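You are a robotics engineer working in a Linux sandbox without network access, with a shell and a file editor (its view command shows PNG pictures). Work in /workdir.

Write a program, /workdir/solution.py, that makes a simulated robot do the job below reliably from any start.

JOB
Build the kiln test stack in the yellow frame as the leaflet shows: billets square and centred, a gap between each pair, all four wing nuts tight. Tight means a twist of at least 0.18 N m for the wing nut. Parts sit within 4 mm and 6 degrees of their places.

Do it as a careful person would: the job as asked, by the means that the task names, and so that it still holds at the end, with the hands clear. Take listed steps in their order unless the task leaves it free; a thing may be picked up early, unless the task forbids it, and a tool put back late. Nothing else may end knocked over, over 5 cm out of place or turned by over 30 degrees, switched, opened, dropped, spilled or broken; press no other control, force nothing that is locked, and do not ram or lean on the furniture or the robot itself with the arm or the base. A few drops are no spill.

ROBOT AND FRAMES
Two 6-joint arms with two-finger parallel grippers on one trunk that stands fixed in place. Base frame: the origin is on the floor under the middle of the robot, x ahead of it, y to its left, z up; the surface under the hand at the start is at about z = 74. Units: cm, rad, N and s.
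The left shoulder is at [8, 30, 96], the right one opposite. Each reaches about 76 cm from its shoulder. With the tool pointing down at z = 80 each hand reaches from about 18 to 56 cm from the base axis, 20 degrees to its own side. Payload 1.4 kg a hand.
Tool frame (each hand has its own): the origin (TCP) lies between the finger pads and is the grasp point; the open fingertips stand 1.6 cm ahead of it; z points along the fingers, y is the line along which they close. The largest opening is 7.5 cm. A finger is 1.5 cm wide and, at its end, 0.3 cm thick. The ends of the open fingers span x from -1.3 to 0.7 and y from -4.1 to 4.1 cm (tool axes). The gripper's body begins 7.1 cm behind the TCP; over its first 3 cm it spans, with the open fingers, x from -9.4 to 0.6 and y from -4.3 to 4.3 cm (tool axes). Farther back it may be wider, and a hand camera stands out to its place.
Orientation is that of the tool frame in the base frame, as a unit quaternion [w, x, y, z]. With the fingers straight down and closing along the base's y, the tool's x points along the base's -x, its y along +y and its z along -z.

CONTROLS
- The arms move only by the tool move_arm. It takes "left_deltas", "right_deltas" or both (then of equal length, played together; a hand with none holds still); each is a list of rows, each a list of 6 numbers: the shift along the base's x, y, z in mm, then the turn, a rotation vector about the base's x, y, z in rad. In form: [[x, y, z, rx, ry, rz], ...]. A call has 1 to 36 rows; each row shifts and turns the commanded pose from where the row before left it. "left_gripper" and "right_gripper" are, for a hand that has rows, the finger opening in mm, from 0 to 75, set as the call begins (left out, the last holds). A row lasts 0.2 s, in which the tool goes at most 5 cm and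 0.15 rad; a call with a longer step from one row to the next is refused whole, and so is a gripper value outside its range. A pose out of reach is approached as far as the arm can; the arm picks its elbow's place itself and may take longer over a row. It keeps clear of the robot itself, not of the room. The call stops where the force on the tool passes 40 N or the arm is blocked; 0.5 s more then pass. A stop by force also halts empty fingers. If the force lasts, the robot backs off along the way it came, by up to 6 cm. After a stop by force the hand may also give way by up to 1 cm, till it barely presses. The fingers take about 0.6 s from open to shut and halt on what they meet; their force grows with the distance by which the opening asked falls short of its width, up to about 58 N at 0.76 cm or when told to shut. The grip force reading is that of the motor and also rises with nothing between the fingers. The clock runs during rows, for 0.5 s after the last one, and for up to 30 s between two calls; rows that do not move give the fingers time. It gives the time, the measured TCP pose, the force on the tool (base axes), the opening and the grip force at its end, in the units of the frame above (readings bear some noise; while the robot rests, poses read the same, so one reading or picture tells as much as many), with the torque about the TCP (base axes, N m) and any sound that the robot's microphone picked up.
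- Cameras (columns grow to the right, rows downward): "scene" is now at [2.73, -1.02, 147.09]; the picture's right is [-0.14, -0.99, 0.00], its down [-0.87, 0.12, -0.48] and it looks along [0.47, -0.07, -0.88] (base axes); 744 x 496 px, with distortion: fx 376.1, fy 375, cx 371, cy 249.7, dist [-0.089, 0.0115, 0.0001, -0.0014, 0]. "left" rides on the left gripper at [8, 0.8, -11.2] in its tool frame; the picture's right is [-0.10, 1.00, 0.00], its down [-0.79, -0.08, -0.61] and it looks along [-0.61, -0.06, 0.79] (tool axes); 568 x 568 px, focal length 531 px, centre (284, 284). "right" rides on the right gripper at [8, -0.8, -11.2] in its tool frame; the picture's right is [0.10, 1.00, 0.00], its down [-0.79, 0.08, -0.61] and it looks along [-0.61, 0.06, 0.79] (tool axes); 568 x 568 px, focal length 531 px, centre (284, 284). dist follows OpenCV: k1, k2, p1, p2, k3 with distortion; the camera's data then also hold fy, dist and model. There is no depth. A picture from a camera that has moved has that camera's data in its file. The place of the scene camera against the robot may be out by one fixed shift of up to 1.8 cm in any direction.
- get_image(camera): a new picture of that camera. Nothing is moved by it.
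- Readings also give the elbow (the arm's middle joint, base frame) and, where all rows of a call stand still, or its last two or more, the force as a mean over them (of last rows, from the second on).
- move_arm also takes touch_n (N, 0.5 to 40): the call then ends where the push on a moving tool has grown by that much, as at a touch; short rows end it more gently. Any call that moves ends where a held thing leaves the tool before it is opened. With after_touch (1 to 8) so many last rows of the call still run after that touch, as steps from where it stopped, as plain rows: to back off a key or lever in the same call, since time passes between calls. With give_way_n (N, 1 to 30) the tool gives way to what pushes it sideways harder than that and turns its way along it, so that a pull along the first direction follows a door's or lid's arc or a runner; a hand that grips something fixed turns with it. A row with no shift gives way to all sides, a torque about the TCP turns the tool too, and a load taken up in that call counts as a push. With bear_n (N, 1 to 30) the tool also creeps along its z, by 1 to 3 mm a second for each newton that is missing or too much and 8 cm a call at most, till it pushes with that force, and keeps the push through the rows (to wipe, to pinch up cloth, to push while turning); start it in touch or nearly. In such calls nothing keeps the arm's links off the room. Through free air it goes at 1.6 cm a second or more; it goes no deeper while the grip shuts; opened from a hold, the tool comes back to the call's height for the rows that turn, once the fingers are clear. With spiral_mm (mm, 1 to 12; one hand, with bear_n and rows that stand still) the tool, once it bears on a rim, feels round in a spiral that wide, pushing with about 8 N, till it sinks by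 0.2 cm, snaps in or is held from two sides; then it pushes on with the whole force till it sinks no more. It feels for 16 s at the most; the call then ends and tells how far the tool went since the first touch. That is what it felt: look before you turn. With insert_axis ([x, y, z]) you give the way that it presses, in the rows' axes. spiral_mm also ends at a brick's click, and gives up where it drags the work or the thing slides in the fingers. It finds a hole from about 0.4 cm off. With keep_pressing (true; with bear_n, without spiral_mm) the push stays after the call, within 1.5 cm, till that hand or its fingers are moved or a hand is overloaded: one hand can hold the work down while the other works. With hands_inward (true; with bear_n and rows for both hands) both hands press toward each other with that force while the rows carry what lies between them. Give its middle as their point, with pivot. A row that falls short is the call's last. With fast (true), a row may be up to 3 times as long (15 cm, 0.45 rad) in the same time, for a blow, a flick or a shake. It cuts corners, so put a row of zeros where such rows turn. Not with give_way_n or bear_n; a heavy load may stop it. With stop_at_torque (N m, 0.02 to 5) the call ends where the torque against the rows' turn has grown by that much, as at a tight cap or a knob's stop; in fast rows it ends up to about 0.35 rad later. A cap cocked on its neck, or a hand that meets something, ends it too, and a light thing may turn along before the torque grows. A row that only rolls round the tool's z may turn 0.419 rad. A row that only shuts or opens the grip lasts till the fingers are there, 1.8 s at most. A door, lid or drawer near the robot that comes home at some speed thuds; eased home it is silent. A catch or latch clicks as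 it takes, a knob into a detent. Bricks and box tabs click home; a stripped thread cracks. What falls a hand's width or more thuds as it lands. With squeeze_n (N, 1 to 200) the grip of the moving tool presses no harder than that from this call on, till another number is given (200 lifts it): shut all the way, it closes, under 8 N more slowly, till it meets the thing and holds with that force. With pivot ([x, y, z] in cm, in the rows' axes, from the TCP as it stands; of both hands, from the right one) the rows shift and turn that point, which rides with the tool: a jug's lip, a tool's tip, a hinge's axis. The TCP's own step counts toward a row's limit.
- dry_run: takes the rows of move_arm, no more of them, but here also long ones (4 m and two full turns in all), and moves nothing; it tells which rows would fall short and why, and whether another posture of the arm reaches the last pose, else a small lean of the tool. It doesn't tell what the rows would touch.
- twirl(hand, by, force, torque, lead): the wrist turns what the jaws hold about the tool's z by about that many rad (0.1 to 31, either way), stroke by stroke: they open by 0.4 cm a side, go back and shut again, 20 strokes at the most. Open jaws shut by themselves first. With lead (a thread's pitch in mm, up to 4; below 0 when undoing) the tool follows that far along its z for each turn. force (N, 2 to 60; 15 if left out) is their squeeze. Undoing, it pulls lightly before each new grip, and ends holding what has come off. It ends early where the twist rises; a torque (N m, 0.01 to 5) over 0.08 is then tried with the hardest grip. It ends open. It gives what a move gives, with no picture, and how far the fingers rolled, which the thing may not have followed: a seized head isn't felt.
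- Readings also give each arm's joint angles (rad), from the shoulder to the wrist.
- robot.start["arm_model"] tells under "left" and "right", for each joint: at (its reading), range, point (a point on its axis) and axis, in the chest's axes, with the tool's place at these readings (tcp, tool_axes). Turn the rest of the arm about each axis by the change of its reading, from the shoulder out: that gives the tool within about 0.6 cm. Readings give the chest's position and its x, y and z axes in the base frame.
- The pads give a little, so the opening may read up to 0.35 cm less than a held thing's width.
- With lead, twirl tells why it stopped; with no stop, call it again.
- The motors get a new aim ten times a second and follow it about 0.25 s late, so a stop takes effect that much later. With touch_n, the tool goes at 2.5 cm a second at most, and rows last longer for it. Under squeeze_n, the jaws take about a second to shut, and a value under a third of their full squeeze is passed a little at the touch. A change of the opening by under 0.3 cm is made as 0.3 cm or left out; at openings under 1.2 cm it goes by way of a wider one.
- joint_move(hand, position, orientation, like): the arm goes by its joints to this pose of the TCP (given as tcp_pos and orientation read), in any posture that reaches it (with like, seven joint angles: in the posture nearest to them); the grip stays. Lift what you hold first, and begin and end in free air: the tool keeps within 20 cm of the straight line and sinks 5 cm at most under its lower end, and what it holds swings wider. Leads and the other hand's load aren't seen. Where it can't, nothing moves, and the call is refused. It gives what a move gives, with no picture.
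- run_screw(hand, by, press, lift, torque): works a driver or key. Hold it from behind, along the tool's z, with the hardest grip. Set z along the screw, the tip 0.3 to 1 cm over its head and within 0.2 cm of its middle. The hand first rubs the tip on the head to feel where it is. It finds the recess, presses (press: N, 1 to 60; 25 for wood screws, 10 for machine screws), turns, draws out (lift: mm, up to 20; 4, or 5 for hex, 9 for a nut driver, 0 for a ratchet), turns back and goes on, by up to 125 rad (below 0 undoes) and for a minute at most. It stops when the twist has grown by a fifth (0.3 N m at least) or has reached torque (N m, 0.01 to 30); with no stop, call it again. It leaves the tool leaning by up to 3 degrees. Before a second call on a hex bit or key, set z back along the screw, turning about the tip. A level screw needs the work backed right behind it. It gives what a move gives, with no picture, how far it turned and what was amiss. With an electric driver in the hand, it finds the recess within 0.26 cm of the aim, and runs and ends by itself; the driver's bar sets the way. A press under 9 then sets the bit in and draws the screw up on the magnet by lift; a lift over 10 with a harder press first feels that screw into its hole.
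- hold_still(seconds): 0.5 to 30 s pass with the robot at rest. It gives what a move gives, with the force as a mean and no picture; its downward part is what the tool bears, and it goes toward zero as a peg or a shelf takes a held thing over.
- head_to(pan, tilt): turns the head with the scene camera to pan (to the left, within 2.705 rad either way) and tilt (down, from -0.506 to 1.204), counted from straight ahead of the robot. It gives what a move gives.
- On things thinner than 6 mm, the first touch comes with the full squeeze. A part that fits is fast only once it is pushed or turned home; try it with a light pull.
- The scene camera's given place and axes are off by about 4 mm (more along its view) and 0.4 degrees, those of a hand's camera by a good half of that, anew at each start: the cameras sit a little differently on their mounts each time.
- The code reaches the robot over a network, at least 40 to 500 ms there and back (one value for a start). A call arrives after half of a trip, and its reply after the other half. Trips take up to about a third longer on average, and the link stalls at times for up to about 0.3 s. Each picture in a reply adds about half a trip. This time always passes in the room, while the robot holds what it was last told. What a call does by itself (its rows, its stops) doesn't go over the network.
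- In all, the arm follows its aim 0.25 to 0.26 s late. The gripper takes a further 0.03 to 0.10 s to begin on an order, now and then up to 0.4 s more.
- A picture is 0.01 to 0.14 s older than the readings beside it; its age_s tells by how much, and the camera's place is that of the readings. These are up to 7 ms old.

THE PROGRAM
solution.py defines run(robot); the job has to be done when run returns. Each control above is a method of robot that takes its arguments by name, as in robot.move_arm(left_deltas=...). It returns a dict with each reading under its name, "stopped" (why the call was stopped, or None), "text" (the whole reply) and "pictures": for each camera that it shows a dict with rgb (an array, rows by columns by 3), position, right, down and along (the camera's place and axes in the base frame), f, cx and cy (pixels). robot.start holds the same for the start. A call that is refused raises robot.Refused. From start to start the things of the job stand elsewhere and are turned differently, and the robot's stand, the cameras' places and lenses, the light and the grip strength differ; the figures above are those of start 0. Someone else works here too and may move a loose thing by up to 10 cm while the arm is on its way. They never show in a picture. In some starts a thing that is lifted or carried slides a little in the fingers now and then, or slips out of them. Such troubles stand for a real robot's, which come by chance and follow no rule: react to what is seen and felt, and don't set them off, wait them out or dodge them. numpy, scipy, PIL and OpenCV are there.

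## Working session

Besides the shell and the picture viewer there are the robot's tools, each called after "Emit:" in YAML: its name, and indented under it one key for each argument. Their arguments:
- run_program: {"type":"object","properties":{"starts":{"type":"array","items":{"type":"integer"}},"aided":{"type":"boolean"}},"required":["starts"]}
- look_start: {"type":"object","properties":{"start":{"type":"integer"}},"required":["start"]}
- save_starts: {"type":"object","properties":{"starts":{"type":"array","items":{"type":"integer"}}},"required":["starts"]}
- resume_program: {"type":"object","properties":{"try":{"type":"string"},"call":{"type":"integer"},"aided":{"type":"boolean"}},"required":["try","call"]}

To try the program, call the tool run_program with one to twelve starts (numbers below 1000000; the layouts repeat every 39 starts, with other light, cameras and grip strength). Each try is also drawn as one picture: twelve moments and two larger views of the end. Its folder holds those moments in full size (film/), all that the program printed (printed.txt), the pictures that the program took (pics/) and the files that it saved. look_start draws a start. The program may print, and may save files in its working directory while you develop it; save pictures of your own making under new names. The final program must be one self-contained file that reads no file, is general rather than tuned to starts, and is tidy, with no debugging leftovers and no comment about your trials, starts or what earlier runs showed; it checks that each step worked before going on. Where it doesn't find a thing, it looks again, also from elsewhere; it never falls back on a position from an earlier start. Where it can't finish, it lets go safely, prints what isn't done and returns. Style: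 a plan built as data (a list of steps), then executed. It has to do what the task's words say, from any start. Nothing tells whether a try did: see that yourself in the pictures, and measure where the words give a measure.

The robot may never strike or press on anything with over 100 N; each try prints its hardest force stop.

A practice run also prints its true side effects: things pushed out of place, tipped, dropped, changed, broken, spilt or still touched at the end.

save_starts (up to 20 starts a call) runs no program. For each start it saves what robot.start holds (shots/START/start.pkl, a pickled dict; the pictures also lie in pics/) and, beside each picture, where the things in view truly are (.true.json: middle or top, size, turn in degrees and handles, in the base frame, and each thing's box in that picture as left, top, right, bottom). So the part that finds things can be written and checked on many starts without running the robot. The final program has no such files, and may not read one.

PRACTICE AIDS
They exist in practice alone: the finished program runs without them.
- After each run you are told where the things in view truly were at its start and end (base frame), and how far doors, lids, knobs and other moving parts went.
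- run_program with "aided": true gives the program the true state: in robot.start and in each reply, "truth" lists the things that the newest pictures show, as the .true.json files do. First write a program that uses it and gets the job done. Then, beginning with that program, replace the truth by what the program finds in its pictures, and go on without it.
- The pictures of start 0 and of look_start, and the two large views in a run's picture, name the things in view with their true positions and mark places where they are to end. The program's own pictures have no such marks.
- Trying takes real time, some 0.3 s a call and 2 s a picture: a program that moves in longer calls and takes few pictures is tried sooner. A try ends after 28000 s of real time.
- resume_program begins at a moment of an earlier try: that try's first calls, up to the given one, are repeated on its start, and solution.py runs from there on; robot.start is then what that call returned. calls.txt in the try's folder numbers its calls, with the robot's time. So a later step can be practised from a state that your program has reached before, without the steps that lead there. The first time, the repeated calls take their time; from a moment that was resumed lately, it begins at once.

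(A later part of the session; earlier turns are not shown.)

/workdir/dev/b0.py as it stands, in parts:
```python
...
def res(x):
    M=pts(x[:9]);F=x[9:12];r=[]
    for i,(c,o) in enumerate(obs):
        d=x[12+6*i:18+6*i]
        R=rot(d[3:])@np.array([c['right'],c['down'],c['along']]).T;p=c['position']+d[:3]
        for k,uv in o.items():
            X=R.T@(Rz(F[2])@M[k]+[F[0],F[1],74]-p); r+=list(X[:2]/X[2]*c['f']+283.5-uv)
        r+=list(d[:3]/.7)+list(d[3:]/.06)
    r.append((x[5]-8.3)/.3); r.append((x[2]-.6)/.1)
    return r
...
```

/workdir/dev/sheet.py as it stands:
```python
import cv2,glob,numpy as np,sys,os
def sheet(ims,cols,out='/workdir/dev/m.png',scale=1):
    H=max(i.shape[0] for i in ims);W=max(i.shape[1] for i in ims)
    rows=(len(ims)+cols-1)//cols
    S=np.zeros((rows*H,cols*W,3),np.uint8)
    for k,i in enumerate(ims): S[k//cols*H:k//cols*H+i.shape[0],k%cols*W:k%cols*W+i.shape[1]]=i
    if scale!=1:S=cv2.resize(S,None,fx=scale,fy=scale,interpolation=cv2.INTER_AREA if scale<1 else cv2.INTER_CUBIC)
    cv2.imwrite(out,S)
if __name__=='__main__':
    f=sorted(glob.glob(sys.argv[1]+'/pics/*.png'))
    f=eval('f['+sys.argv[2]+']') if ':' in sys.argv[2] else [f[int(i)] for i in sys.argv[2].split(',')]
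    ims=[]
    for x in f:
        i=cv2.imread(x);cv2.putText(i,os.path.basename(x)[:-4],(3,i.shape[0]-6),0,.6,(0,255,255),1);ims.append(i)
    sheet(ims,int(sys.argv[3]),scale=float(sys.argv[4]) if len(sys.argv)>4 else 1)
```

View /workdir/dev/m.png

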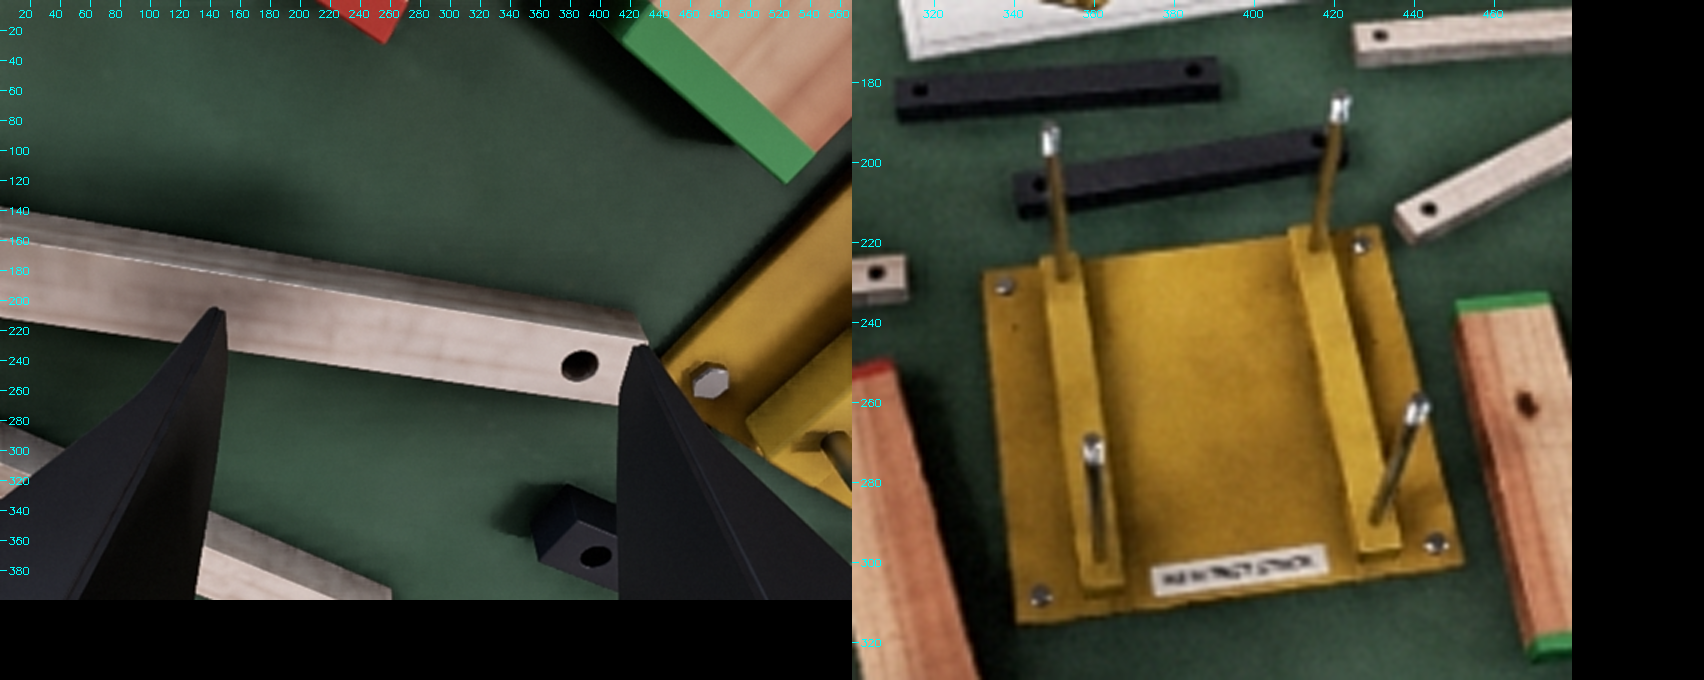

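```bash
mkdir -p /workdir/src; cd /workdir/src; cat > a_geometry.py <<'E'
"""Builds the kiln test stack: billets, stickers, clamp bars and wing nuts.

Lengths are in cm and angles in rad. A pose is a 4 x 4 matrix in the base frame.
"""
import itertools

import cv2
import numpy as np
from scipy.spatial.transform import Rotation

# ---------------------------------------------------------------- poses

X, Y, Z = np.eye(3)
DOWN = np.diag([-1.0, 1.0, -1.0])


def turn(vector):
    return cv2.Rodrigues(np.asarray(vector, float))[0]


def turn_vector(R):
    return Rotation.from_matrix(R).as_rotvec()


def pose(p=(0, 0, 0), R=None):
    T = np.eye(4)
    T[:3, 3] = p
    if R is not None:
        T[:3, :3] = R
    return T


def flat(x, y, z, yaw=0.0):
    return pose((x, y, z), turn(Z * yaw))


def inverse(T):
    return pose(-T[:3, :3].T @ T[:3, 3], T[:3, :3].T)


def carry(T, points):
    return np.asarray(points, float) @ T[:3, :3].T + T[:3, 3]


def nudged(T, twist):
    """T shifted by twist[:3] and turned about its own origin by twist[3:]."""
    return pose(T[:3, 3] + twist[:3], turn(twist[3:]) @ T[:3, :3])


def shifted(T, shift):
    return pose(T[:3, 3] + shift, T[:3, :3])


def twist_between(start, end):
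    return np.r_[end[:3, 3] - start[:3, 3], turn_vector(end[:3, :3] @ start[:3, :3].T)]


def yaw_of(T):
    return np.arctan2(T[1, 0], T[0, 0])


def wrapped(angle, period=2 * np.pi):
    return (angle + period / 2) % period - period / 2


def norm(vector):
    return float(np.linalg.norm(vector))


def unit(vectors):
    return vectors / np.maximum(np.linalg.norm(vectors, axis=-1, keepdims=True), 1e-9)


def cross_matrix(v):
    return np.array([[0, -v[2], v[1]], [v[2], 0, -v[0]], [-v[1], v[0], 0]])


def spread(shift, angle):
    """Covariance of a twist from its standard deviations."""
    return np.diag(np.r_[np.broadcast_to(shift, 3), np.broadcast_to(angle, 3)] ** 2.0)


E
cat > c_vision.py <<'E'
# ---------------------------------------------------------------- pictures

class View:
    """A picture with the pose of its camera and a mask of what the robot hides in it."""

    def __init__(self, picture):
        self.rgb = np.asarray(picture["rgb"], np.float32)
        axes = np.array([picture["right"], picture["down"], picture["along"]]).T
        self.T = pose(picture["position"], Rotation.from_matrix(axes).as_matrix())
        self.focal = np.array([picture["f"], picture.get("fy", picture["f"])])
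        self.centre = np.array([picture["cx"], picture["cy"]]) - 0.5
        self.dist = np.array(picture.get("dist", np.zeros(5)), float)
        self.hidden = np.zeros(self.rgb.shape[:2], np.uint8)
        self.smooth = cv2.GaussianBlur(self.rgb, (0, 0), 0.7)
        self.floor = 0.15 * float(np.percentile(self.rgb, 90))
        self.edge_maps = {}

    def project(self, points):
        local = carry(inverse(self.T), points)
        xy = local[..., :2] / np.maximum(local[..., 2:], 0.5)
        if self.dist.any():
            k1, k2, p1, p2, k3 = self.dist
            x, y = xy[..., 0], xy[..., 1]
            r2 = np.minimum(x * x + y * y, 2.5)
            radial = 1 + r2 * (k1 + r2 * (k2 + r2 * k3))
            xy = np.stack([x * radial + 2 * p1 * x * y + p2 * (r2 + 2 * x * x),
                           y * radial + p1 * (r2 + 2 * y * y) + 2 * p2 * x * y], -1)
        return xy * self.focal + self.centre

    def rays(self, pixels):
        xy = (np.asarray(pixels, float).reshape(-1, 1, 2) - self.centre) / self.focal
        xy = cv2.undistortPoints(xy, np.eye(3), self.dist).reshape(-1, 2)
        return np.c_[xy, np.ones(len(xy))] @ self.T[:3, :3].T

    def on_level(self, pixels, z):
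        rays, eye = self.rays(pixels), self.T[:3, 3]
        return eye + rays * ((z - eye[2]) / np.minimum(rays[:, 2:], -1e-3))

    def shows(self, points, margin=3):
        pixels = self.project(points)
        limit = np.array(self.hidden.shape[::-1]) - 1 - margin
        inside = ((pixels >= margin) & (pixels <= limit)).all(-1)
        inside &= (points - self.T[:3, 3]) @ self.T[:3, 2] > 2
        return inside & (look_up(self.hidden, pixels) == 0)

    def pixel_motion(self, points):
        """How the pixels of these points move as the points move (N x 2 x 3)."""
        here = self.project(points)
        return np.stack([(self.project(points + 0.01 * axis) - here) / 0.01 for axis in (X, Y, Z)], -1)

    def edge_map(self, blur):
        """Edge direction as a doubled angle, scaled from 0 (no edge) to 1 (clear edge)."""
        if blur not in self.edge_maps:
            if blur == 0:
                tone = np.log(self.smooth + self.floor)
                gx, gy = (cv2.Sobel(tone, cv2.CV_32F, *order, scale=0.125) for order in ((1, 0), (0, 1)))
                xx, yy, xy = (gx * gx).sum(2), (gy * gy).sum(2), (gx * gy).sum(2)
                found = np.dstack([xx - yy, 2 * xy]) / (xx + yy + 0.07 ** 2)[..., None]
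                found[self.hidden > 0] = 0
            else:
                found = cv2.GaussianBlur(self.edge_map(0), (0, 0), blur)
            self.edge_maps[blur] = found
        return self.edge_maps[blur]


def look_up(image, pixels):
    columns = np.clip(np.rint(pixels[..., 0]).astype(int), 0, image.shape[1] - 1)
    rows = np.clip(np.rint(pixels[..., 1]).astype(int), 0, image.shape[0] - 1)
    return image[rows, columns]


def interpolate(image, pixels):
    pixels = pixels.astype(np.float32)
    return cv2.remap(image, pixels[..., 0], pixels[..., 1], cv2.INTER_LINEAR, borderMode=cv2.BORDER_REPLICATE)


# ---------------------------------------------------------------- fitting shapes to edges

class Edges:
    """The edge points of one thing that a view should show."""

    def __init__(self, view, thing, others, spacing=5.0):
        eye = view.T[:3, 3]
        local_eye = carry(inverse(thing.T), eye)
        step = spacing * max(norm(local_eye), 8.0) / view.focal[0]
        points, tangents = thing.shape.outline(local_eye, step)
        points, tangents = carry(thing.T, points), tangents @ thing.T[:3, :3].T
        keep = view.shows(points)
        for other in {thing, *others}:
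            keep[keep] = ~other.covers(eye, points[keep], 0.0 if other is thing else 0.08)
        self.view, self.thing, self.points = view, thing, points[keep]
        self.pixels = view.project(self.points)
        self.motion = view.pixel_motion(self.points)
        self.along = unit(np.einsum("nij,nj->ni", self.motion, tangents[keep]))
        self.across = self.along[:, ::-1] * [1, -1]

    def jacobian(self, nodes):
        """Pixel motion per twist of each free camera or thing (N x 2 x 6 per node)."""
        result = np.zeros((len(self.points), 2, 6 * len(nodes)))
        for i, node in enumerate(nodes):
            sign = 1 if node is self.thing else -1 if node is self.view else 0
            if sign:
                arm = self.points - node.T[:3, 3]
                result[:, :, 6 * i:6 * i + 3] = sign * self.motion
                result[:, :, 6 * i + 3:6 * i + 6] = sign * np.cross(arm[:, None, :], self.motion)
        return result

    def agreement(self, blur, moves=0.0):
        """How well the picture's edges run along these, for each set of pixel moves."""
        nx, ny = self.across.T
        found = look_up(self.view.edge_map(blur), self.pixels + moves)
        return found[..., 0] * (nx * nx - ny * ny) + found[..., 1] * 2 * nx * ny

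    def measure(self, reach):
        """Offset across each edge point to the picture's nearby edge, and its trust."""
        if not len(self.points):
            return np.zeros(0), np.zeros(0)
        offsets = np.arange(-reach - 1.5, reach + 1.6, 0.5)
        line = self.pixels[:, None] + offsets[None, :, None] * self.across[:, None]
        colours = sum(interpolate(self.view.smooth, line + side * self.along[:, None]) for side in (-1, 0, 1)) / 3
        slope = np.linalg.norm(colours[:, 2:] - colours[:, :-2], axis=2)
        contrast = slope / (colours[:, 1:-1].mean(2) + self.view.floor)
        before, middle, after = slope[:, :-2], slope[:, 1:-1], slope[:, 2:]
        trust = contrast[:, 1:-1] ** 2 / (contrast[:, 1:-1] ** 2 + 0.08 ** 2)
        trust *= (middle >= before) & (middle > after)
        appeal = trust * np.sqrt(middle) * np.exp(-0.5 * (offsets[2:-2] / (0.7 * reach)) ** 2)
        pick = np.arange(len(line)), appeal.argmax(1)
        bend = np.minimum(before[pick] - 2 * middle[pick] + after[pick], -1e-6)
        fraction = np.clip(0.25 * (before[pick] - after[pick]) / bend, -0.25, 0.25)
        return offsets[2:-2][pick[1]] + fraction, trust[pick]


class Fit:
    """Moves free cameras and things till the modelled edges lie on those in the pictures.

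    free maps each camera or thing that may move to the covariance of its present pose.
    """

    def __init__(self, views, things, free, screens=(), spacing=5.0):
        self.views, self.things, self.spacing = views, things, spacing
        self.screens = [*things, *screens]
        self.nodes = list(free)
        self.start = [node.T.copy() for node in self.nodes]
        size = 6 * len(free)
        self.prior = np.zeros((size, size))
        for i, covariance in enumerate(free.values()):
            self.prior[6 * i:6 * i + 6, 6 * i:6 * i + 6] = covariance + 1e-10 * np.eye(6)
        self.information = np.zeros((size, size))
        self.matched = {}

    def edges(self, spacing):
        return [Edges(view, thing, self.screens, spacing) for view in self.views for thing in self.things]

    def moved(self):
        return np.concatenate([twist_between(T, node.T) for T, node in zip(self.start, self.nodes)])

    def move(self, twists):
        for node, twist in zip(self.nodes, twists.reshape(-1, 6)):
            node.T = nudged(node.T, twist)

    def search(self, sigmas=2.5):
        """Grid search along the three ways of moving that shift the edges most."""
        root = np.linalg.cholesky(self.prior)
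        limit = None
        while limit is None or limit > 2:
            sets = [edges for edges in self.edges(2 * self.spacing) if len(edges.points)]
            if not sets:
                break
            jacobians = [edges.jacobian(self.nodes) @ root for edges in sets]
            normal = np.vstack([np.einsum("ni,nij->nj", e.across, j) for e, j in zip(sets, jacobians)])
            power, ways = np.linalg.eigh(normal.T @ normal / len(normal))
            pixels, ways = np.sqrt(np.maximum(power[-3:], 1e-9)), ways[:, -3:]
            reach = np.minimum(sigmas * pixels, limit or np.inf)
            pitch = max(1.0, (np.prod(np.maximum(reach, reach.max() / 8)) / 700) ** (1 / 3))
            axes = [np.arange(-int(r / pitch), int(r / pitch) + 1) * pitch / p for r, p in zip(reach, pixels)]
            grid = np.stack(np.meshgrid(*axes), -1).reshape(-1, 3) @ ways.T
            blur = round(0.7 * pitch, 0)
            score = sum(e.agreement(blur, np.einsum("nij,gj->gni", j, grid, optimize=True)).sum(1)
                        for e, j in zip(sets, jacobians))
            total = grid + np.linalg.solve(root, self.moved())
            self.move(root @ grid[np.argmax(score * np.exp(-0.01 * (total ** 2).sum(1)))])
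            limit = min(2.5 * pitch, 0.6 * reach.max()) if pitch > 1 else 0
        return self

    def refine(self, reaches=(6, 4, 3, 2, 1.5)):
        stiffness = np.linalg.inv(self.prior)
        for reach in reaches:
            sets = self.edges(self.spacing)
            measured = [edges.measure(reach) for edges in sets]
            offset, trust = (np.concatenate(part) for part in zip(*measured))
            rows = np.vstack([np.einsum("ni,nij->nj", e.across, e.jacobian(self.nodes)) for e in sets])
            step, moved = np.zeros(len(stiffness)), self.moved()
            for scale in (reach, reach / 2, reach / 3):
                weight = trust / (1 + ((offset - rows @ step) / scale) ** 2) ** 2 / 1.5 ** 2
                self.information = rows.T @ (rows * weight[:, None])
                step = np.linalg.solve(self.information + stiffness, rows.T @ (weight * offset) - stiffness @ moved)
            self.move(step)
        self.matched = {thing: np.zeros(2) for thing in self.things}
        for edges, (offset, trust) in zip(sets, measured):
            self.matched[edges.thing] += ((trust > 0.3) & (np.abs(offset) < 1.2)).sum(), len(offset)
        self.covariance = np.linalg.inv(self.information + stiffness)
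        return self

    def support(self, *things):
        """The share of the expected edge points that were found, and how many that is."""
        found, expected = sum(self.matched[thing] for thing in things or self.things)
        return found / max(expected, 1), int(found)


E
cat > b_shapes.py <<'E'
# ---------------------------------------------------------------- the things of the job

TABLE = 74.0
PLATE = (10.5, 11.5, 0.8)           # half length, half width, thickness
RAIL = (9.6, 1.1, 2.8)              # half length, half width, top
LABEL = (-10.2, -8.4, 4.5)          # from x, to x, half width
ROD_X, ROD_Y, ROD_RADIUS, ROD_TOP = 8.2, 7.0, 0.4, 16.4
THREAD = 1.8
HOLE_RADIUS = 0.5
BILLET = (20.0, 5.2)
PAINT = 0.8
STRIP = (19.6, 2.2)


class Shape:
    """Boxes (two corners), upright posts (x, y, two heights, two radii), rings (x, y, z,
    radius, side seen from) and painted lines on a top face."""

    def __init__(self, boxes=(), posts=(), rings=(), lines=()):
        self.boxes = np.array(boxes, float).reshape(-1, 2, 3)
        self.posts, self.rings, self.lines = posts, rings, lines
        around_posts = [[(x - 0.7 * r, y - 0.7 * r, z0), (x + 0.7 * r, y + 0.7 * r, z1)] for x, y, z0, z1, r, _ in posts]
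        self.solids = np.concatenate([self.boxes, np.reshape(around_posts, (-1, 2, 3))])

    def segments(self, eye):
        for box in self.boxes:
            facing = np.array([eye < box[0], eye > box[1]])
            for axis, i, j in itertools.product(range(3), (0, 1), (0, 1)):
                u, v = (axis + 1) % 3, (axis + 2) % 3
                if facing[i, u] or facing[j, v]:
                    ends = box.copy()
                    ends[:, u], ends[:, v] = box[i, u], box[j, v]
                    yield ends
        for x, y, z0, z1, r0, r1 in self.posts:
            side = unit(np.cross(Z, eye - (x, y, 0)))
            for sign in (-1, 1):
                yield np.array([(x, y, z0) + sign * r0 * side, (x, y, z1) + sign * r1 * side])
        for line in self.lines:
            if eye[2] > line[0][2]:
                yield np.array(line, float)

    def outline(self, eye, step):
        """Points on the edges that face the eye, with their directions."""
        points, tangents = [], []
        for a, b in self.segments(eye):
            count = max(2, int(norm(b - a) / step))
            points.append(a + (b - a) * ((np.arange(count) + 0.5) / count)[:, None])
            tangents.append(np.tile(unit(b - a), (count, 1)))
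        for x, y, z, radius, side in self.rings:
            if (eye[2] - z) * side > 0:
                angle = np.linspace(0, 2 * np.pi, max(8, int(12 * radius / step)), endpoint=False)
                outward = np.c_[np.cos(angle), np.sin(angle), 0 * angle]
                points.append((x, y, z) + radius * outward)
                tangents.append(np.cross(Z, outward))
        return np.vstack(points), np.vstack(tangents)


def block(length, width, low, high, x=0.0, y=0.0):
    return (x - length / 2, y - width / 2, low), (x + length / 2, y + width / 2, high)


def frame_shape():
    x0, x1, half = LABEL
    label = [(x0, -half, PLATE[2]), (x0, half, PLATE[2]), (x1, half, PLATE[2]), (x1, -half, PLATE[2])]
    rods = [(sx * ROD_X, sy * ROD_Y) for sx in (-1, 1) for sy in (-1, 1)]
    return Shape(
        boxes=[block(2 * PLATE[0], 2 * PLATE[1], 0, PLATE[2])]
        + [block(2 * RAIL[0], 2 * RAIL[1], PLATE[2], RAIL[2], y=side * ROD_Y) for side in (-1, 1)],
        posts=[(x, y, low, high, ROD_RADIUS, ROD_RADIUS) for x, y in rods
               for low, high in ((RAIL[2], ROD_TOP - THREAD), (ROD_TOP - THREAD, ROD_TOP - 0.1))],
        rings=[(x, y, ROD_TOP, ROD_RADIUS - 0.1, 1) for x, y in rods],
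        lines=list(zip(label, label[1:] + label[:1])))


def billet_shape(height):
    x, y = BILLET[0] / 2 - PAINT, BILLET[1] / 2
    return Shape(boxes=[block(*BILLET, -height / 2, height / 2)],
                 lines=[[(end * x, -y, height / 2), (end * x, y, height / 2)] for end in (-1, 1)])


def strip_shape(height):
    return Shape(boxes=[block(*STRIP, -height / 2, height / 2)],
                 rings=[(end * ROD_X, 0, height / 2, HOLE_RADIUS, 1) for end in (-1, 1)])


class Thing:
    def __init__(self, kind, shape, T):
        self.kind, self.shape, self.T = kind, shape, T

    def covers(self, eye, points, margin=0.0):
        """Which of the points this thing hides from the eye."""
        into = inverse(self.T)
        start = carry(into, points)
        way = carry(into, eye) - start
        way[np.abs(way) < 1e-9] = 1e-9
        grow = np.array([margin, margin, 0.0]) - 0.01
        low = (self.shape.solids[:, 0, None] - grow - start) / way
        high = (self.shape.solids[:, 1, None] + grow - start) / way
        enter, leave = np.minimum(low, high).max(2), np.maximum(low, high).min(2)
        return ((enter < leave) & (leave > 0) & (enter < 1)).any(0)


E
cat > /workdir/dev/mk.sh <<'E'
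#!/bin/bash
cat /workdir/src/*.py > /workdir/dev/kiln.py
E
chmod +x /workdir/dev/mk.sh; /workdir/dev/mk.sh; cd /workdir/dev
cat > dbg.py <<'E'
import pickle,json,glob,sys,time
import kiln as K
from kiln import *
from sheet import sheet
np.set_printoptions(precision=2,suppress=True,linewidth=170)
HH={'red-ended billet':('red',3.0),'green-ended billet':('green',2.4),'blue-ended billet':('blue',1.8),'drilled sticker':('sticker',1.6),'clamp bar':('bar',1.8)}
def truth_things(T):
    out=[]
    for t in T:
        if t['name'] in HH:
            k,h=HH[t['name']]
            if 'billet' in t['name']: out.append(Thing(k,billet_shape(h),flat(*t['centre'],np.radians(t['yaw']))))
            else: out.append(Thing(k,strip_shape(h),flat(*t['centre'],np.radians(t['yaw']+90))))
    return out
def shot(s):
    return pickle.load(open(f'/workdir/shots/{s}/start.pkl','rb')),json.load(open(f'/workdir/shots/{s}/pics/000_scene.true.json'))['things']
def draw(view,things,k=1,box=None,gain=None,screens=(),spacing=5,text=''):
    im=view.rgb[...,::-1]
    g=gain or min(3,200/np.percentile(im,95)); im=np.clip(im*g,0,255).astype(np.uint8)
    im=im.copy(); cs,_=cv2.findContours(view.hidden,cv2.RETR_LIST,cv2.CHAIN_APPROX_NONE); cv2.drawContours(im,cs,-1,(255,120,0),1)
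    x0,y0,x1,y1=box or (0,0,im.shape[1],im.shape[0])
    im=cv2.resize(im[y0:y1,x0:x1],None,fx=k,fy=k,interpolation=cv2.INTER_CUBIC)
    for t in things:
        e=Edges(view,t,[*things,*screens],spacing); o,tr=e.measure(1.5)
        for u,oo,tt in zip(e.pixels,o,tr):
            c=(0,255,0) if tt>.3 and abs(oo)<1.2 else (255,0,255)
            p=(u+.5-(x0,y0))*k-.5
            cv2.circle(im,tuple(np.rint(p*8).astype(int)),8 if k>1.4 else 5,c,-1,cv2.LINE_AA,3)
    cv2.putText(im,text,(3,im.shape[0]-6),0,.5,(0,255,255),1)
    return im
def rough_mask(v,h):
    m=v.hidden
    for P in ([(0,325),(100,255),(145,195),(158,205),(130,455),(280,465),(285,530),(410,530),(408,260),(425,220),(490,300),(568,360),(568,568),(0,568)],):
        P=np.array(P)
        if h=='left': P=P*[-1,1]+[567,0]; P=np.vstack([P[:4],[(437,440),(285,450),(285,510),(160,520)],P[8:]])
        cv2.fillPoly(m,[P.astype(np.int32)],1)
E
cat > t1.py <<'E'
from dbg import *
L=pickle.load(open('../runs/007_start0/log.pkl','rb'))
S,tr=shot(0)
P=[(k['camera'],r['pictures'][k['camera']]) for n,k,r,c in L if n=='get_image'][:9]+[('right',S['pictures']['right'])]
F=Thing('frame',frame_shape(),flat(37.66,-9.43,74,.01)); things=truth_things(tr)
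V=[]
for h,p in P:
    v=View(p); T0=v.T.copy()
    if h!='scene': rough_mask(v,h)
    t=time.time()
    f=Fit([v],[F]+things,{v:spread(.4,.05) if h!='scene' else spread(1,.01)}).search(); a=twist_between(T0,v.T); f.refine()
    b=twist_between(T0,v.T)
    print(h,a[:3],np.degrees(a[3:]),b[:3],np.degrees(b[3:]),f.support(),round(time.time()-t,2)); V.append(v)
pickle.dump(V,open('V.pkl','wb'))
sheet([draw(V[i],[F]+things) for i in (0,1,3,5,7,8)],3)
E
python3 t1.py
```

```text
right [-0.04  0.02 -0.02] [ 1.01  1.83 -0.81] [-0.11 -0.29  0.39] [ 1.14  2.07 -0.3 ] (np.float64(0.6908768821966342), 780) 0.36
right [-0.05  0.01 -0.03] [ 0.38  1.97 -0.2 ] [ 0.   -0.1   0.42] [0.38 2.43 0.06] (np.float64(0.7084967320261438), 1084) 0.38
right [-0.06  0.02 -0.01] [ 0.82  2.15 -0.16] [-0.14 -0.35 -0.02] [1.29 2.11 0.09] (np.float64(0.6167785234899329), 919) 0.37
right [-0.05 -0.03 -0.  ] [-0.66  2.67 -1.33] [-0.14 -0.17  0.1 ] [-0.69  2.36 -1.23] (np.float64(0.5080971659919028), 502) 0.28
right [-0.05  0.01 -0.02] [ 0.49  2.02 -0.07] [0.   0.06 0.43] [0.36 2.62 0.29] (np.float64(0.6752618855761483), 838) 0.32
right [-0.05  0.03 -0.03] [0.9  1.95 0.16] [-0.16 -0.07  0.25] [0.93 2.05 0.3 ] (np.float64(0.7208297320656871), 834) 0.35
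right [-0.04 -0.   -0.05] [-0.83  2.35  0.36] [-0.08 -0.43  0.12] [-0.48  2.53  0.83] (np.float64(0.6800862688713156), 946) 0.33
right [-0.06  0.03 -0.01] [1.   2.36 0.85] [-0.13 -0.14 -0.21] [1.24 2.07 1.05] (np.float64(0.6002482929857231), 967) 0.42
scene [0. 0. 0.] [0. 0. 0.] [ 0.05 -0.21 -0.31] [ 0.15 -0.13  0.07] (np.float64(0.7790880503144654), 991) 0.17
right [-0.04  0.03 -0.02] [1.24 1.9  0.26] [-0.2 -0.1  0.3] [1.33 1.95 0.14] (np.float64(0.6558396682791984), 949) 0.33
```

View /workdir/dev/m.png

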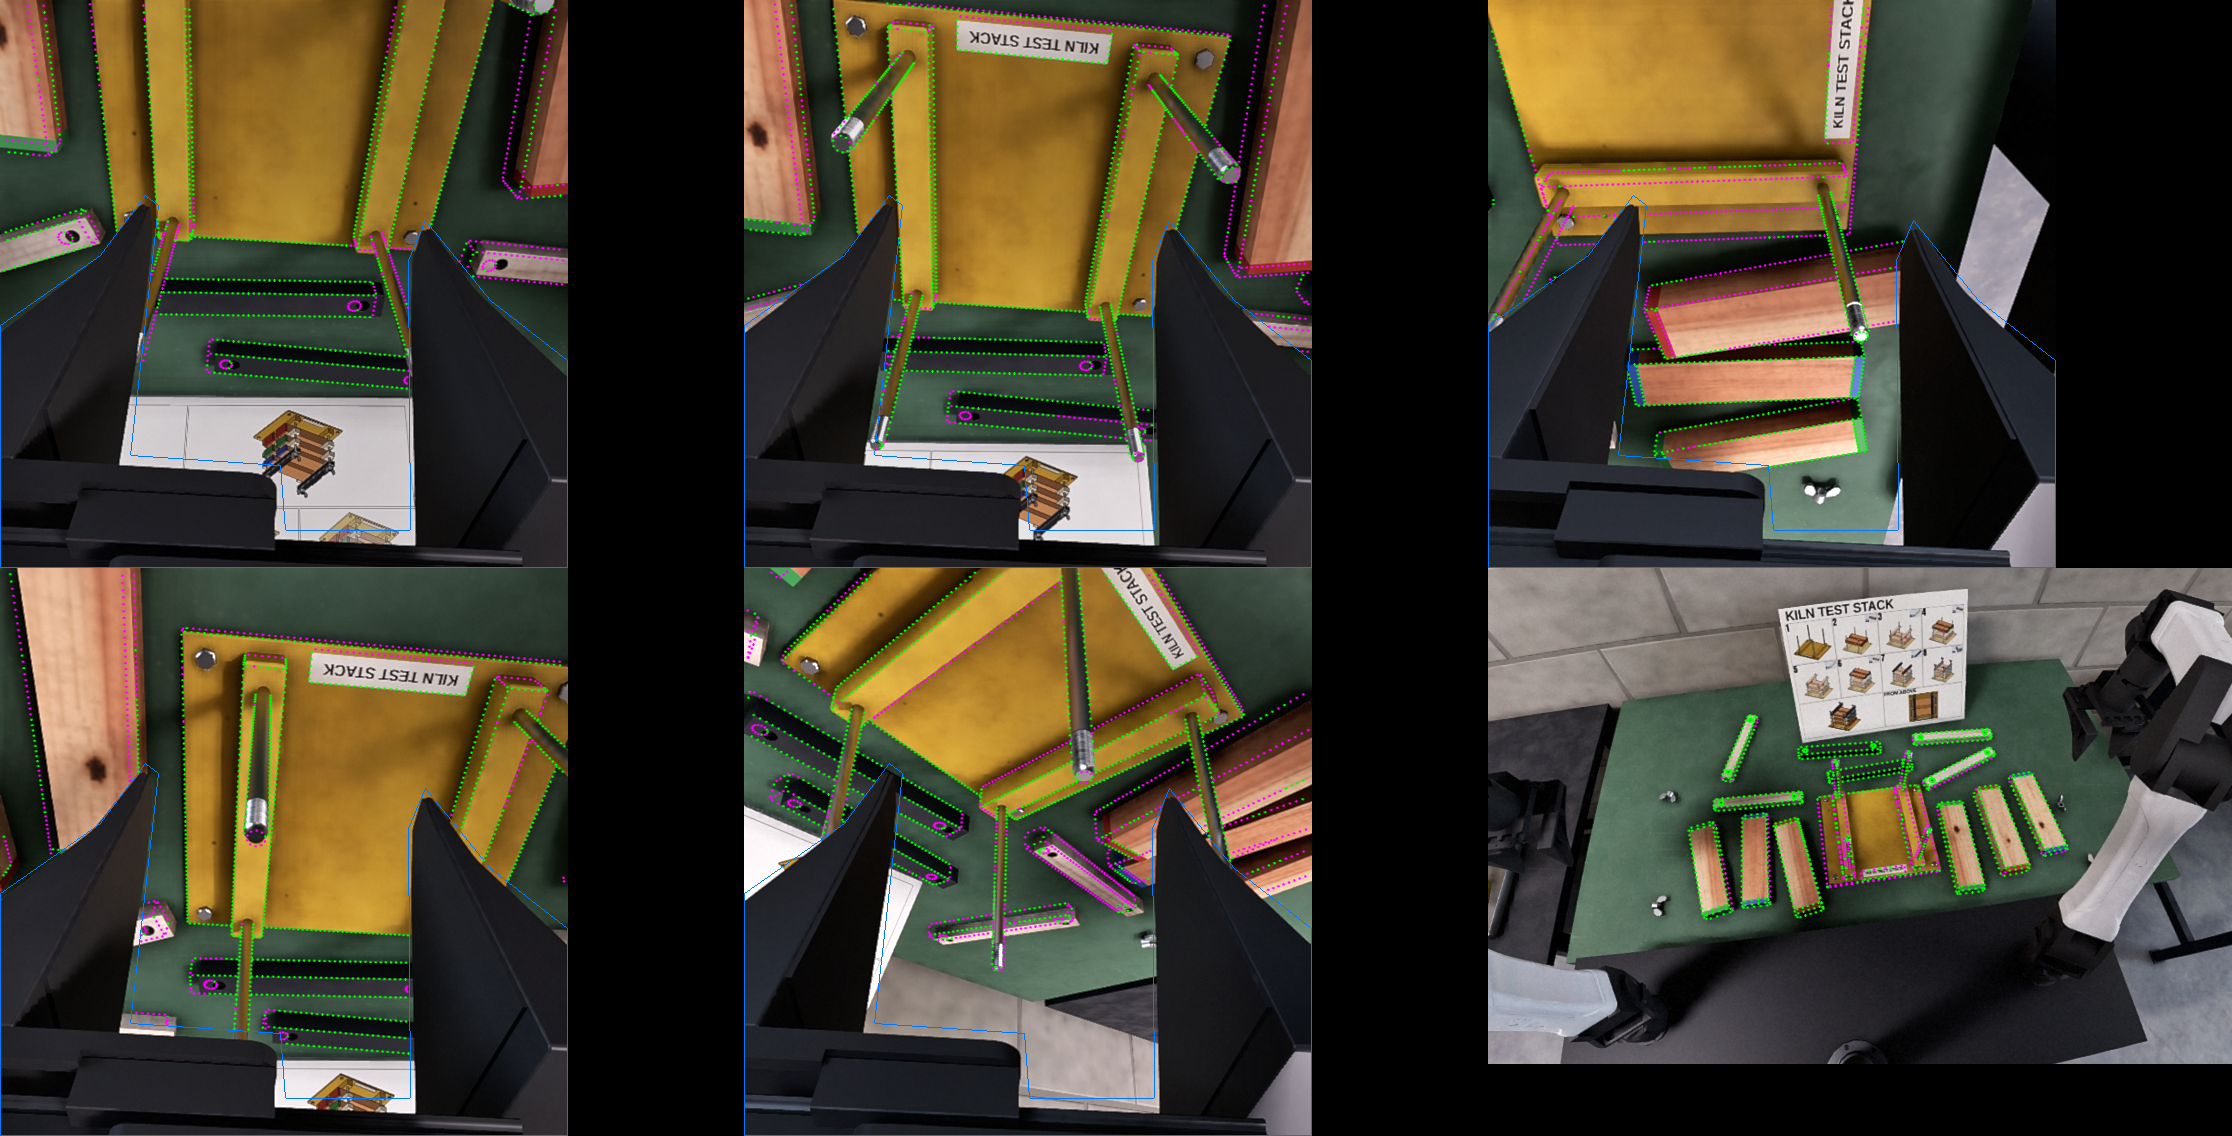

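```bash
cd /workdir/dev; cat > t2.py <<'E'
from dbg import *
V=pickle.load(open('V.pkl','rb')); S,tr=shot(0)
F=Thing('frame',frame_shape(),flat(37.66,-9.43,74,.0)); things=truth_things(tr)
for v in V:
    if v.hidden.any(): Fit([v],[F],{v:spread(.4,.02)}).refine()
base={t:t.T.copy() for t in things}
D=dict(px=10.5,py=11.5,pz=.8,rl=9.6,rw=1.1,rz=2.8,l0=-10.2,l1=-8.4,lh=4.5,rx=8.2,ry=7.,rr=.4,top=16.4,hole=.5,paint=.8)
def setd(D):
    K.PLATE=(D['px'],D['py'],D['pz']);K.RAIL=(D['rl'],D['rw'],D['rz']);K.LABEL=(D['l0'],D['l1'],D['lh']);K.ROD_X,K.ROD_Y,K.ROD_RADIUS,K.ROD_TOP=D['rx'],D['ry'],D['rr'],D['top'];K.HOLE_RADIUS=D['hole'];K.PAINT=D['paint']
    F.shape=K.frame_shape()
    for t in things:
        h=t.shape.boxes[0,1,2]*2; t.shape=(K.strip_shape if t.kind in('bar','sticker') else K.billet_shape)(h)
keys=list(D)
F.T=flat(37.66,-9.05,74,0)
for v in V:
    if v.hidden.any(): v.T[1,3]+=.38
nodes=V+[F]+things
for it,reach in enumerate((8,6,5,4,3,3,2,2,1.5,1.5,1.5)):
    setd(D); sets=[Edges(v,t,[F]+things,4) for v in V for t in [F]+things]; sets=[e for e in sets if len(e.points)]
    off,trust=(np.concatenate(p) for p in zip(*[e.measure(reach) for e in sets]))
    A=np.vstack([np.einsum('ni,nij->nj',e.across,e.jacobian(nodes)) for e in sets]); B=[]
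    from scipy.spatial import cKDTree
    for k in keys:
        setd({**D,k:D[k]+1e-4}); col=[]
        for e in sets:
            eye=carry(inverse(e.thing.T),e.view.T[:3,3]); P=carry(e.thing.T,e.thing.shape.outline(eye,4*max(norm(eye),8)/e.view.focal[0])[0])
            d,i=cKDTree(P).query(e.points); dp=np.where(d[:,None]<1e-3,P[i]-e.points,0)/1e-4
            col.append(np.einsum('ni,nij,nj->n',e.across,e.motion,dp))
        B.append(np.concatenate(col))
    A=np.c_[A,np.array(B).T]
    sig=np.r_[np.tile([1,1,1,.1,.1,.1],len(V)),[1,1,1e-4,1e-5,1e-5,.05],np.tile([.03,.03,1e-4,1e-5,1e-5,.005],len(things)),np.ones(len(keys))*.3]
    mv=np.r_[np.zeros(6*len(V)+6),np.concatenate([twist_between(base[t],t.T) for t in things]),np.zeros(len(keys))]
    st=np.zeros(len(sig))
    for sc in(reach,reach/2,reach/3):
        w=trust/(1+((off-A@st)/sc)**2)**2
        st=np.linalg.solve(A.T@(A*w[:,None])+np.diag(sig**-2.),A.T@(w*off)-mv/sig**2)
    for n,tw in zip(nodes,st[:6*len(nodes)].reshape(-1,6)): n.T=nudged(n.T,tw)
    for k,d in zip(keys,st[6*len(nodes):]): D[k]+=d
    print(it,np.mean((abs(off)<1)&(trust>.3)).round(2),np.median(abs(off)).round(2))
print({k:round(float(v),3) for k,v in D.items()},F.T[:3,3],np.degrees(yaw_of(F.T)))
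setd(D)
sheet([draw(V[1],[F]+things,1.5,(0,0,568,470)),draw(V[7],[F]+things,1.5,(0,0,568,470))],2)
E
python3 t2.py
```

```text
0 0.56 0.76
1 0.68 0.49
2 0.69 0.49
3 0.71 0.48
4 0.72 0.45
5 0.72 0.44
6 0.74 0.41
7 0.74 0.4
8 0.74 0.39
9 0.74 0.38
10 0.74 0.37
{'px': 10.564, 'py': 11.579, 'pz': 0.529, 'rl': 9.844, 'rw': 1.078, 'rz': 2.491, 'l0': -10.081, 'l1': -8.441, 'lh': 4.564, 'rx': 8.264, 'ry': 7.072, 'rr': 0.395, 'top': 16.36, 'hole': 1.178, 'paint': 0.845} [37.87 -8.98 74.  ] -0.12461098076779849
```

View /workdir/dev/m.png

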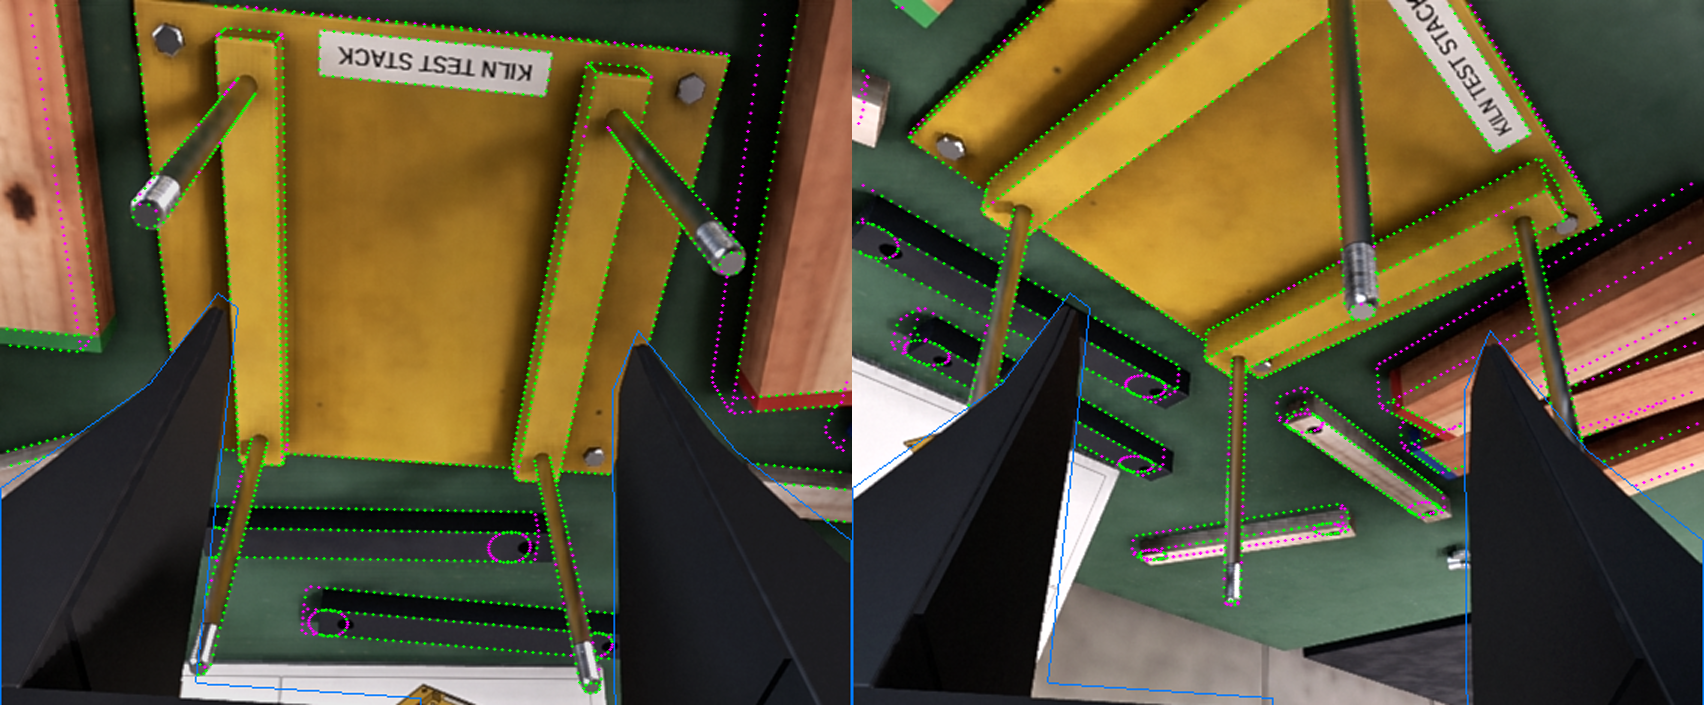

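```bash
cd /workdir/dev; sed -i 's/-9.05,74,0/-9.9,74,0/; s/+=.38/-=.47/; s/pz=.8,rl=9.6,rw=1.1,rz=2.8/pz=.6,rl=9.8,rw=1.1,rz=2.6/' t2.py; python3 t2.py | tail -2
```

```text
10 0.93 0.23
{'px': 10.485, 'py': 11.49, 'pz': 0.561, 'rl': 9.77, 'rw': 1.071, 'rz': 2.512, 'l0': -10.007, 'l1': -8.379, 'lh': 4.532, 'rx': 8.202, 'ry': 7.016, 'rr': 0.391, 'top': 16.27, 'hole': 0.479, 'paint': 0.837} [ 37.99 -10.    74.  ] -0.0349480571083347
```

```bash
cd /workdir; sed -i 's/^PLATE = (10.5, 11.5, 0.8)/PLATE = (10.5, 11.5, 0.6)/; s/^RAIL = (9.6, 1.1, 2.8)/RAIL = (9.8, 1.1, 2.6)/; s/^LABEL = (-10.2,/LABEL = (-10.0,/; s/0.4, 16.4$/0.4, 16.3/' src/b_shapes.py; dev/mk.sh; cd dev; cat > t3.py <<'E'
from dbg import *
import collections
C=collections.defaultdict(list); ims=[]
for s in range(39):
    S,tr=shot(s); v=View(S['pictures']['scene']); th=truth_things(tr)
    Fit([v],th,{v:spread(1,.01)}).search().refine()
    g=np.array([[x,y,74] for x in np.arange(25,70,1.) for y in np.arange(-50,50,1.)]); c=look_up(v.smooth,v.project(g))
    m=(c[:,1]>1.15*c[:,0])&(c[:,1]>1.03*c[:,2]); tab=np.median(c[m],0)
    C['table'].append(tab)
    yl=v.smooth.reshape(-1,3); m=(yl[:,0]>2.2*yl[:,2])&(yl[:,1]>1.8*yl[:,2])&(yl[:,1]>.6*yl[:,0])&(yl[:,0]>30); C['yellow'].append(np.median(yl[m],0))
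    for k in('red','green','blue','sticker','bar'):
        A=[];B=[]
        for t in th:
            if t.kind!=k: continue
            h=t.shape.boxes[0,1,2]
            A.append(look_up(v.smooth,v.project(carry(t.T,[[x,y,h] for x in np.arange(-7,7,.5) for y in(-.5,0,.5)]))))
            B.append(look_up(v.smooth,v.project(carry(t.T,[[x,y,h] for x in(-9.6,) for y in np.arange(-2,2,.5)]))))
        if k in('sticker','bar'): C[k].append(np.percentile(np.vstack(A),70 if k=='sticker' else 50,0))
        else: C[k].append(np.median(np.vstack(B),0)); C['wood'+k].append(np.percentile(np.vstack(A),60,0))
    if s in(4,5,2,21): ims.append(np.clip(255*(v.rgb[100:340,150:600,::-1]/255)**.5*1.3,0,255).astype(np.uint8))
tab=np.array(C['table'])
for k,a in C.items():
    a=np.array(a); l=np.log(a+4); lt=l-np.log(tab+4)
    f=lambda x:'%5.2f %5.2f %5.2f'%tuple(np.percentile(x,[5,50,95]))
    print('%-10s'%k,'G',np.percentile(a[:,1],[0,50,100]).round(),'| r-g',f(l[:,0]-l[:,1]),'| b-g',f(l[:,2]-l[:,1]),'|| g/tab',f(lt[:,1]),'| r-g',f(lt[:,0]-lt[:,1]),'| b-g',f(lt[:,2]-lt[:,1]))
print(tab[:,1].round())
sheet(ims,2,scale=1.5)
E
python3 t3.py
```

```text
table      G [ 16.  72. 102.] | r-g -0.48 -0.26 -0.21 | b-g -0.31 -0.19 -0.13 || g/tab  0.00  0.00  0.00 | r-g  0.00  0.00  0.00 | b-g  0.00  0.00  0.00
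yellow     G [ 34.  92. 138.] | r-g  0.29  0.35  0.41 | b-g -1.29 -1.05 -0.97 || g/tab  0.06  0.22  0.71 | r-g  0.56  0.61  0.81 | b-g -1.08 -0.86 -0.78
red        G [ 8. 45. 79.] | r-g  0.74  1.06  1.34 | b-g -0.29 -0.13 -0.00 || g/tab -0.74 -0.40 -0.01 | r-g  0.98  1.34  1.81 | b-g  0.01  0.05  0.18
woodred    G [ 61. 143. 192.] | r-g  0.18  0.27  0.48 | b-g -0.32 -0.21 -0.16 || g/tab  0.49  0.66  1.17 | r-g  0.44  0.53  0.81 | b-g -0.07 -0.02  0.02
green      G [ 16. 113. 174.] | r-g -0.62 -0.56 -0.16 | b-g -0.63 -0.51 -0.29 || g/tab -0.08  0.52  0.95 | r-g -0.36 -0.27  0.07 | b-g -0.39 -0.32 -0.03
woodgreen  G [ 55. 148. 195.] | r-g  0.22  0.29  0.43 | b-g -0.33 -0.22 -0.16 || g/tab  0.61  0.71  1.25 | r-g  0.46  0.56  0.87 | b-g -0.09 -0.03  0.01
blue       G [ 11.  78. 123.] | r-g -0.35 -0.27 -0.07 | b-g  0.42  0.58  0.78 || g/tab -0.34  0.14  0.49 | r-g -0.07  0.00  0.33 | b-g  0.57  0.79  1.02
woodblue   G [ 64. 150. 200.] | r-g  0.17  0.26  0.48 | b-g -0.34 -0.21 -0.13 || g/tab  0.43  0.71  1.30 | r-g  0.42  0.53  0.79 | b-g -0.13 -0.00  0.04
sticker    G [ 38. 178. 224.] | r-g  0.07  0.11  0.21 | b-g -0.14 -0.06  0.01 || g/tab  0.75  0.92  1.39 | r-g  0.32  0.37  0.60 | b-g  0.11  0.14  0.25
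bar        G [ 4. 27. 49.] | r-g -0.05  0.05  0.17 | b-g -0.01  0.12  0.23 || g/tab -1.18 -0.89 -0.63 | r-g  0.27  0.31  0.49 | b-g  0.28  0.32  0.43
[ 83.  89.  20.  76.  16.  17.  56.  80.  99.  77.  64.  32.  56.  28.  81.  72.  91.  73.  37.  64.  63.  38.  90.  28.  85.  87. 102.  84.  82.  86.  63.  56.  47.
  47.  91.  87. 102.  59.  66.]
```

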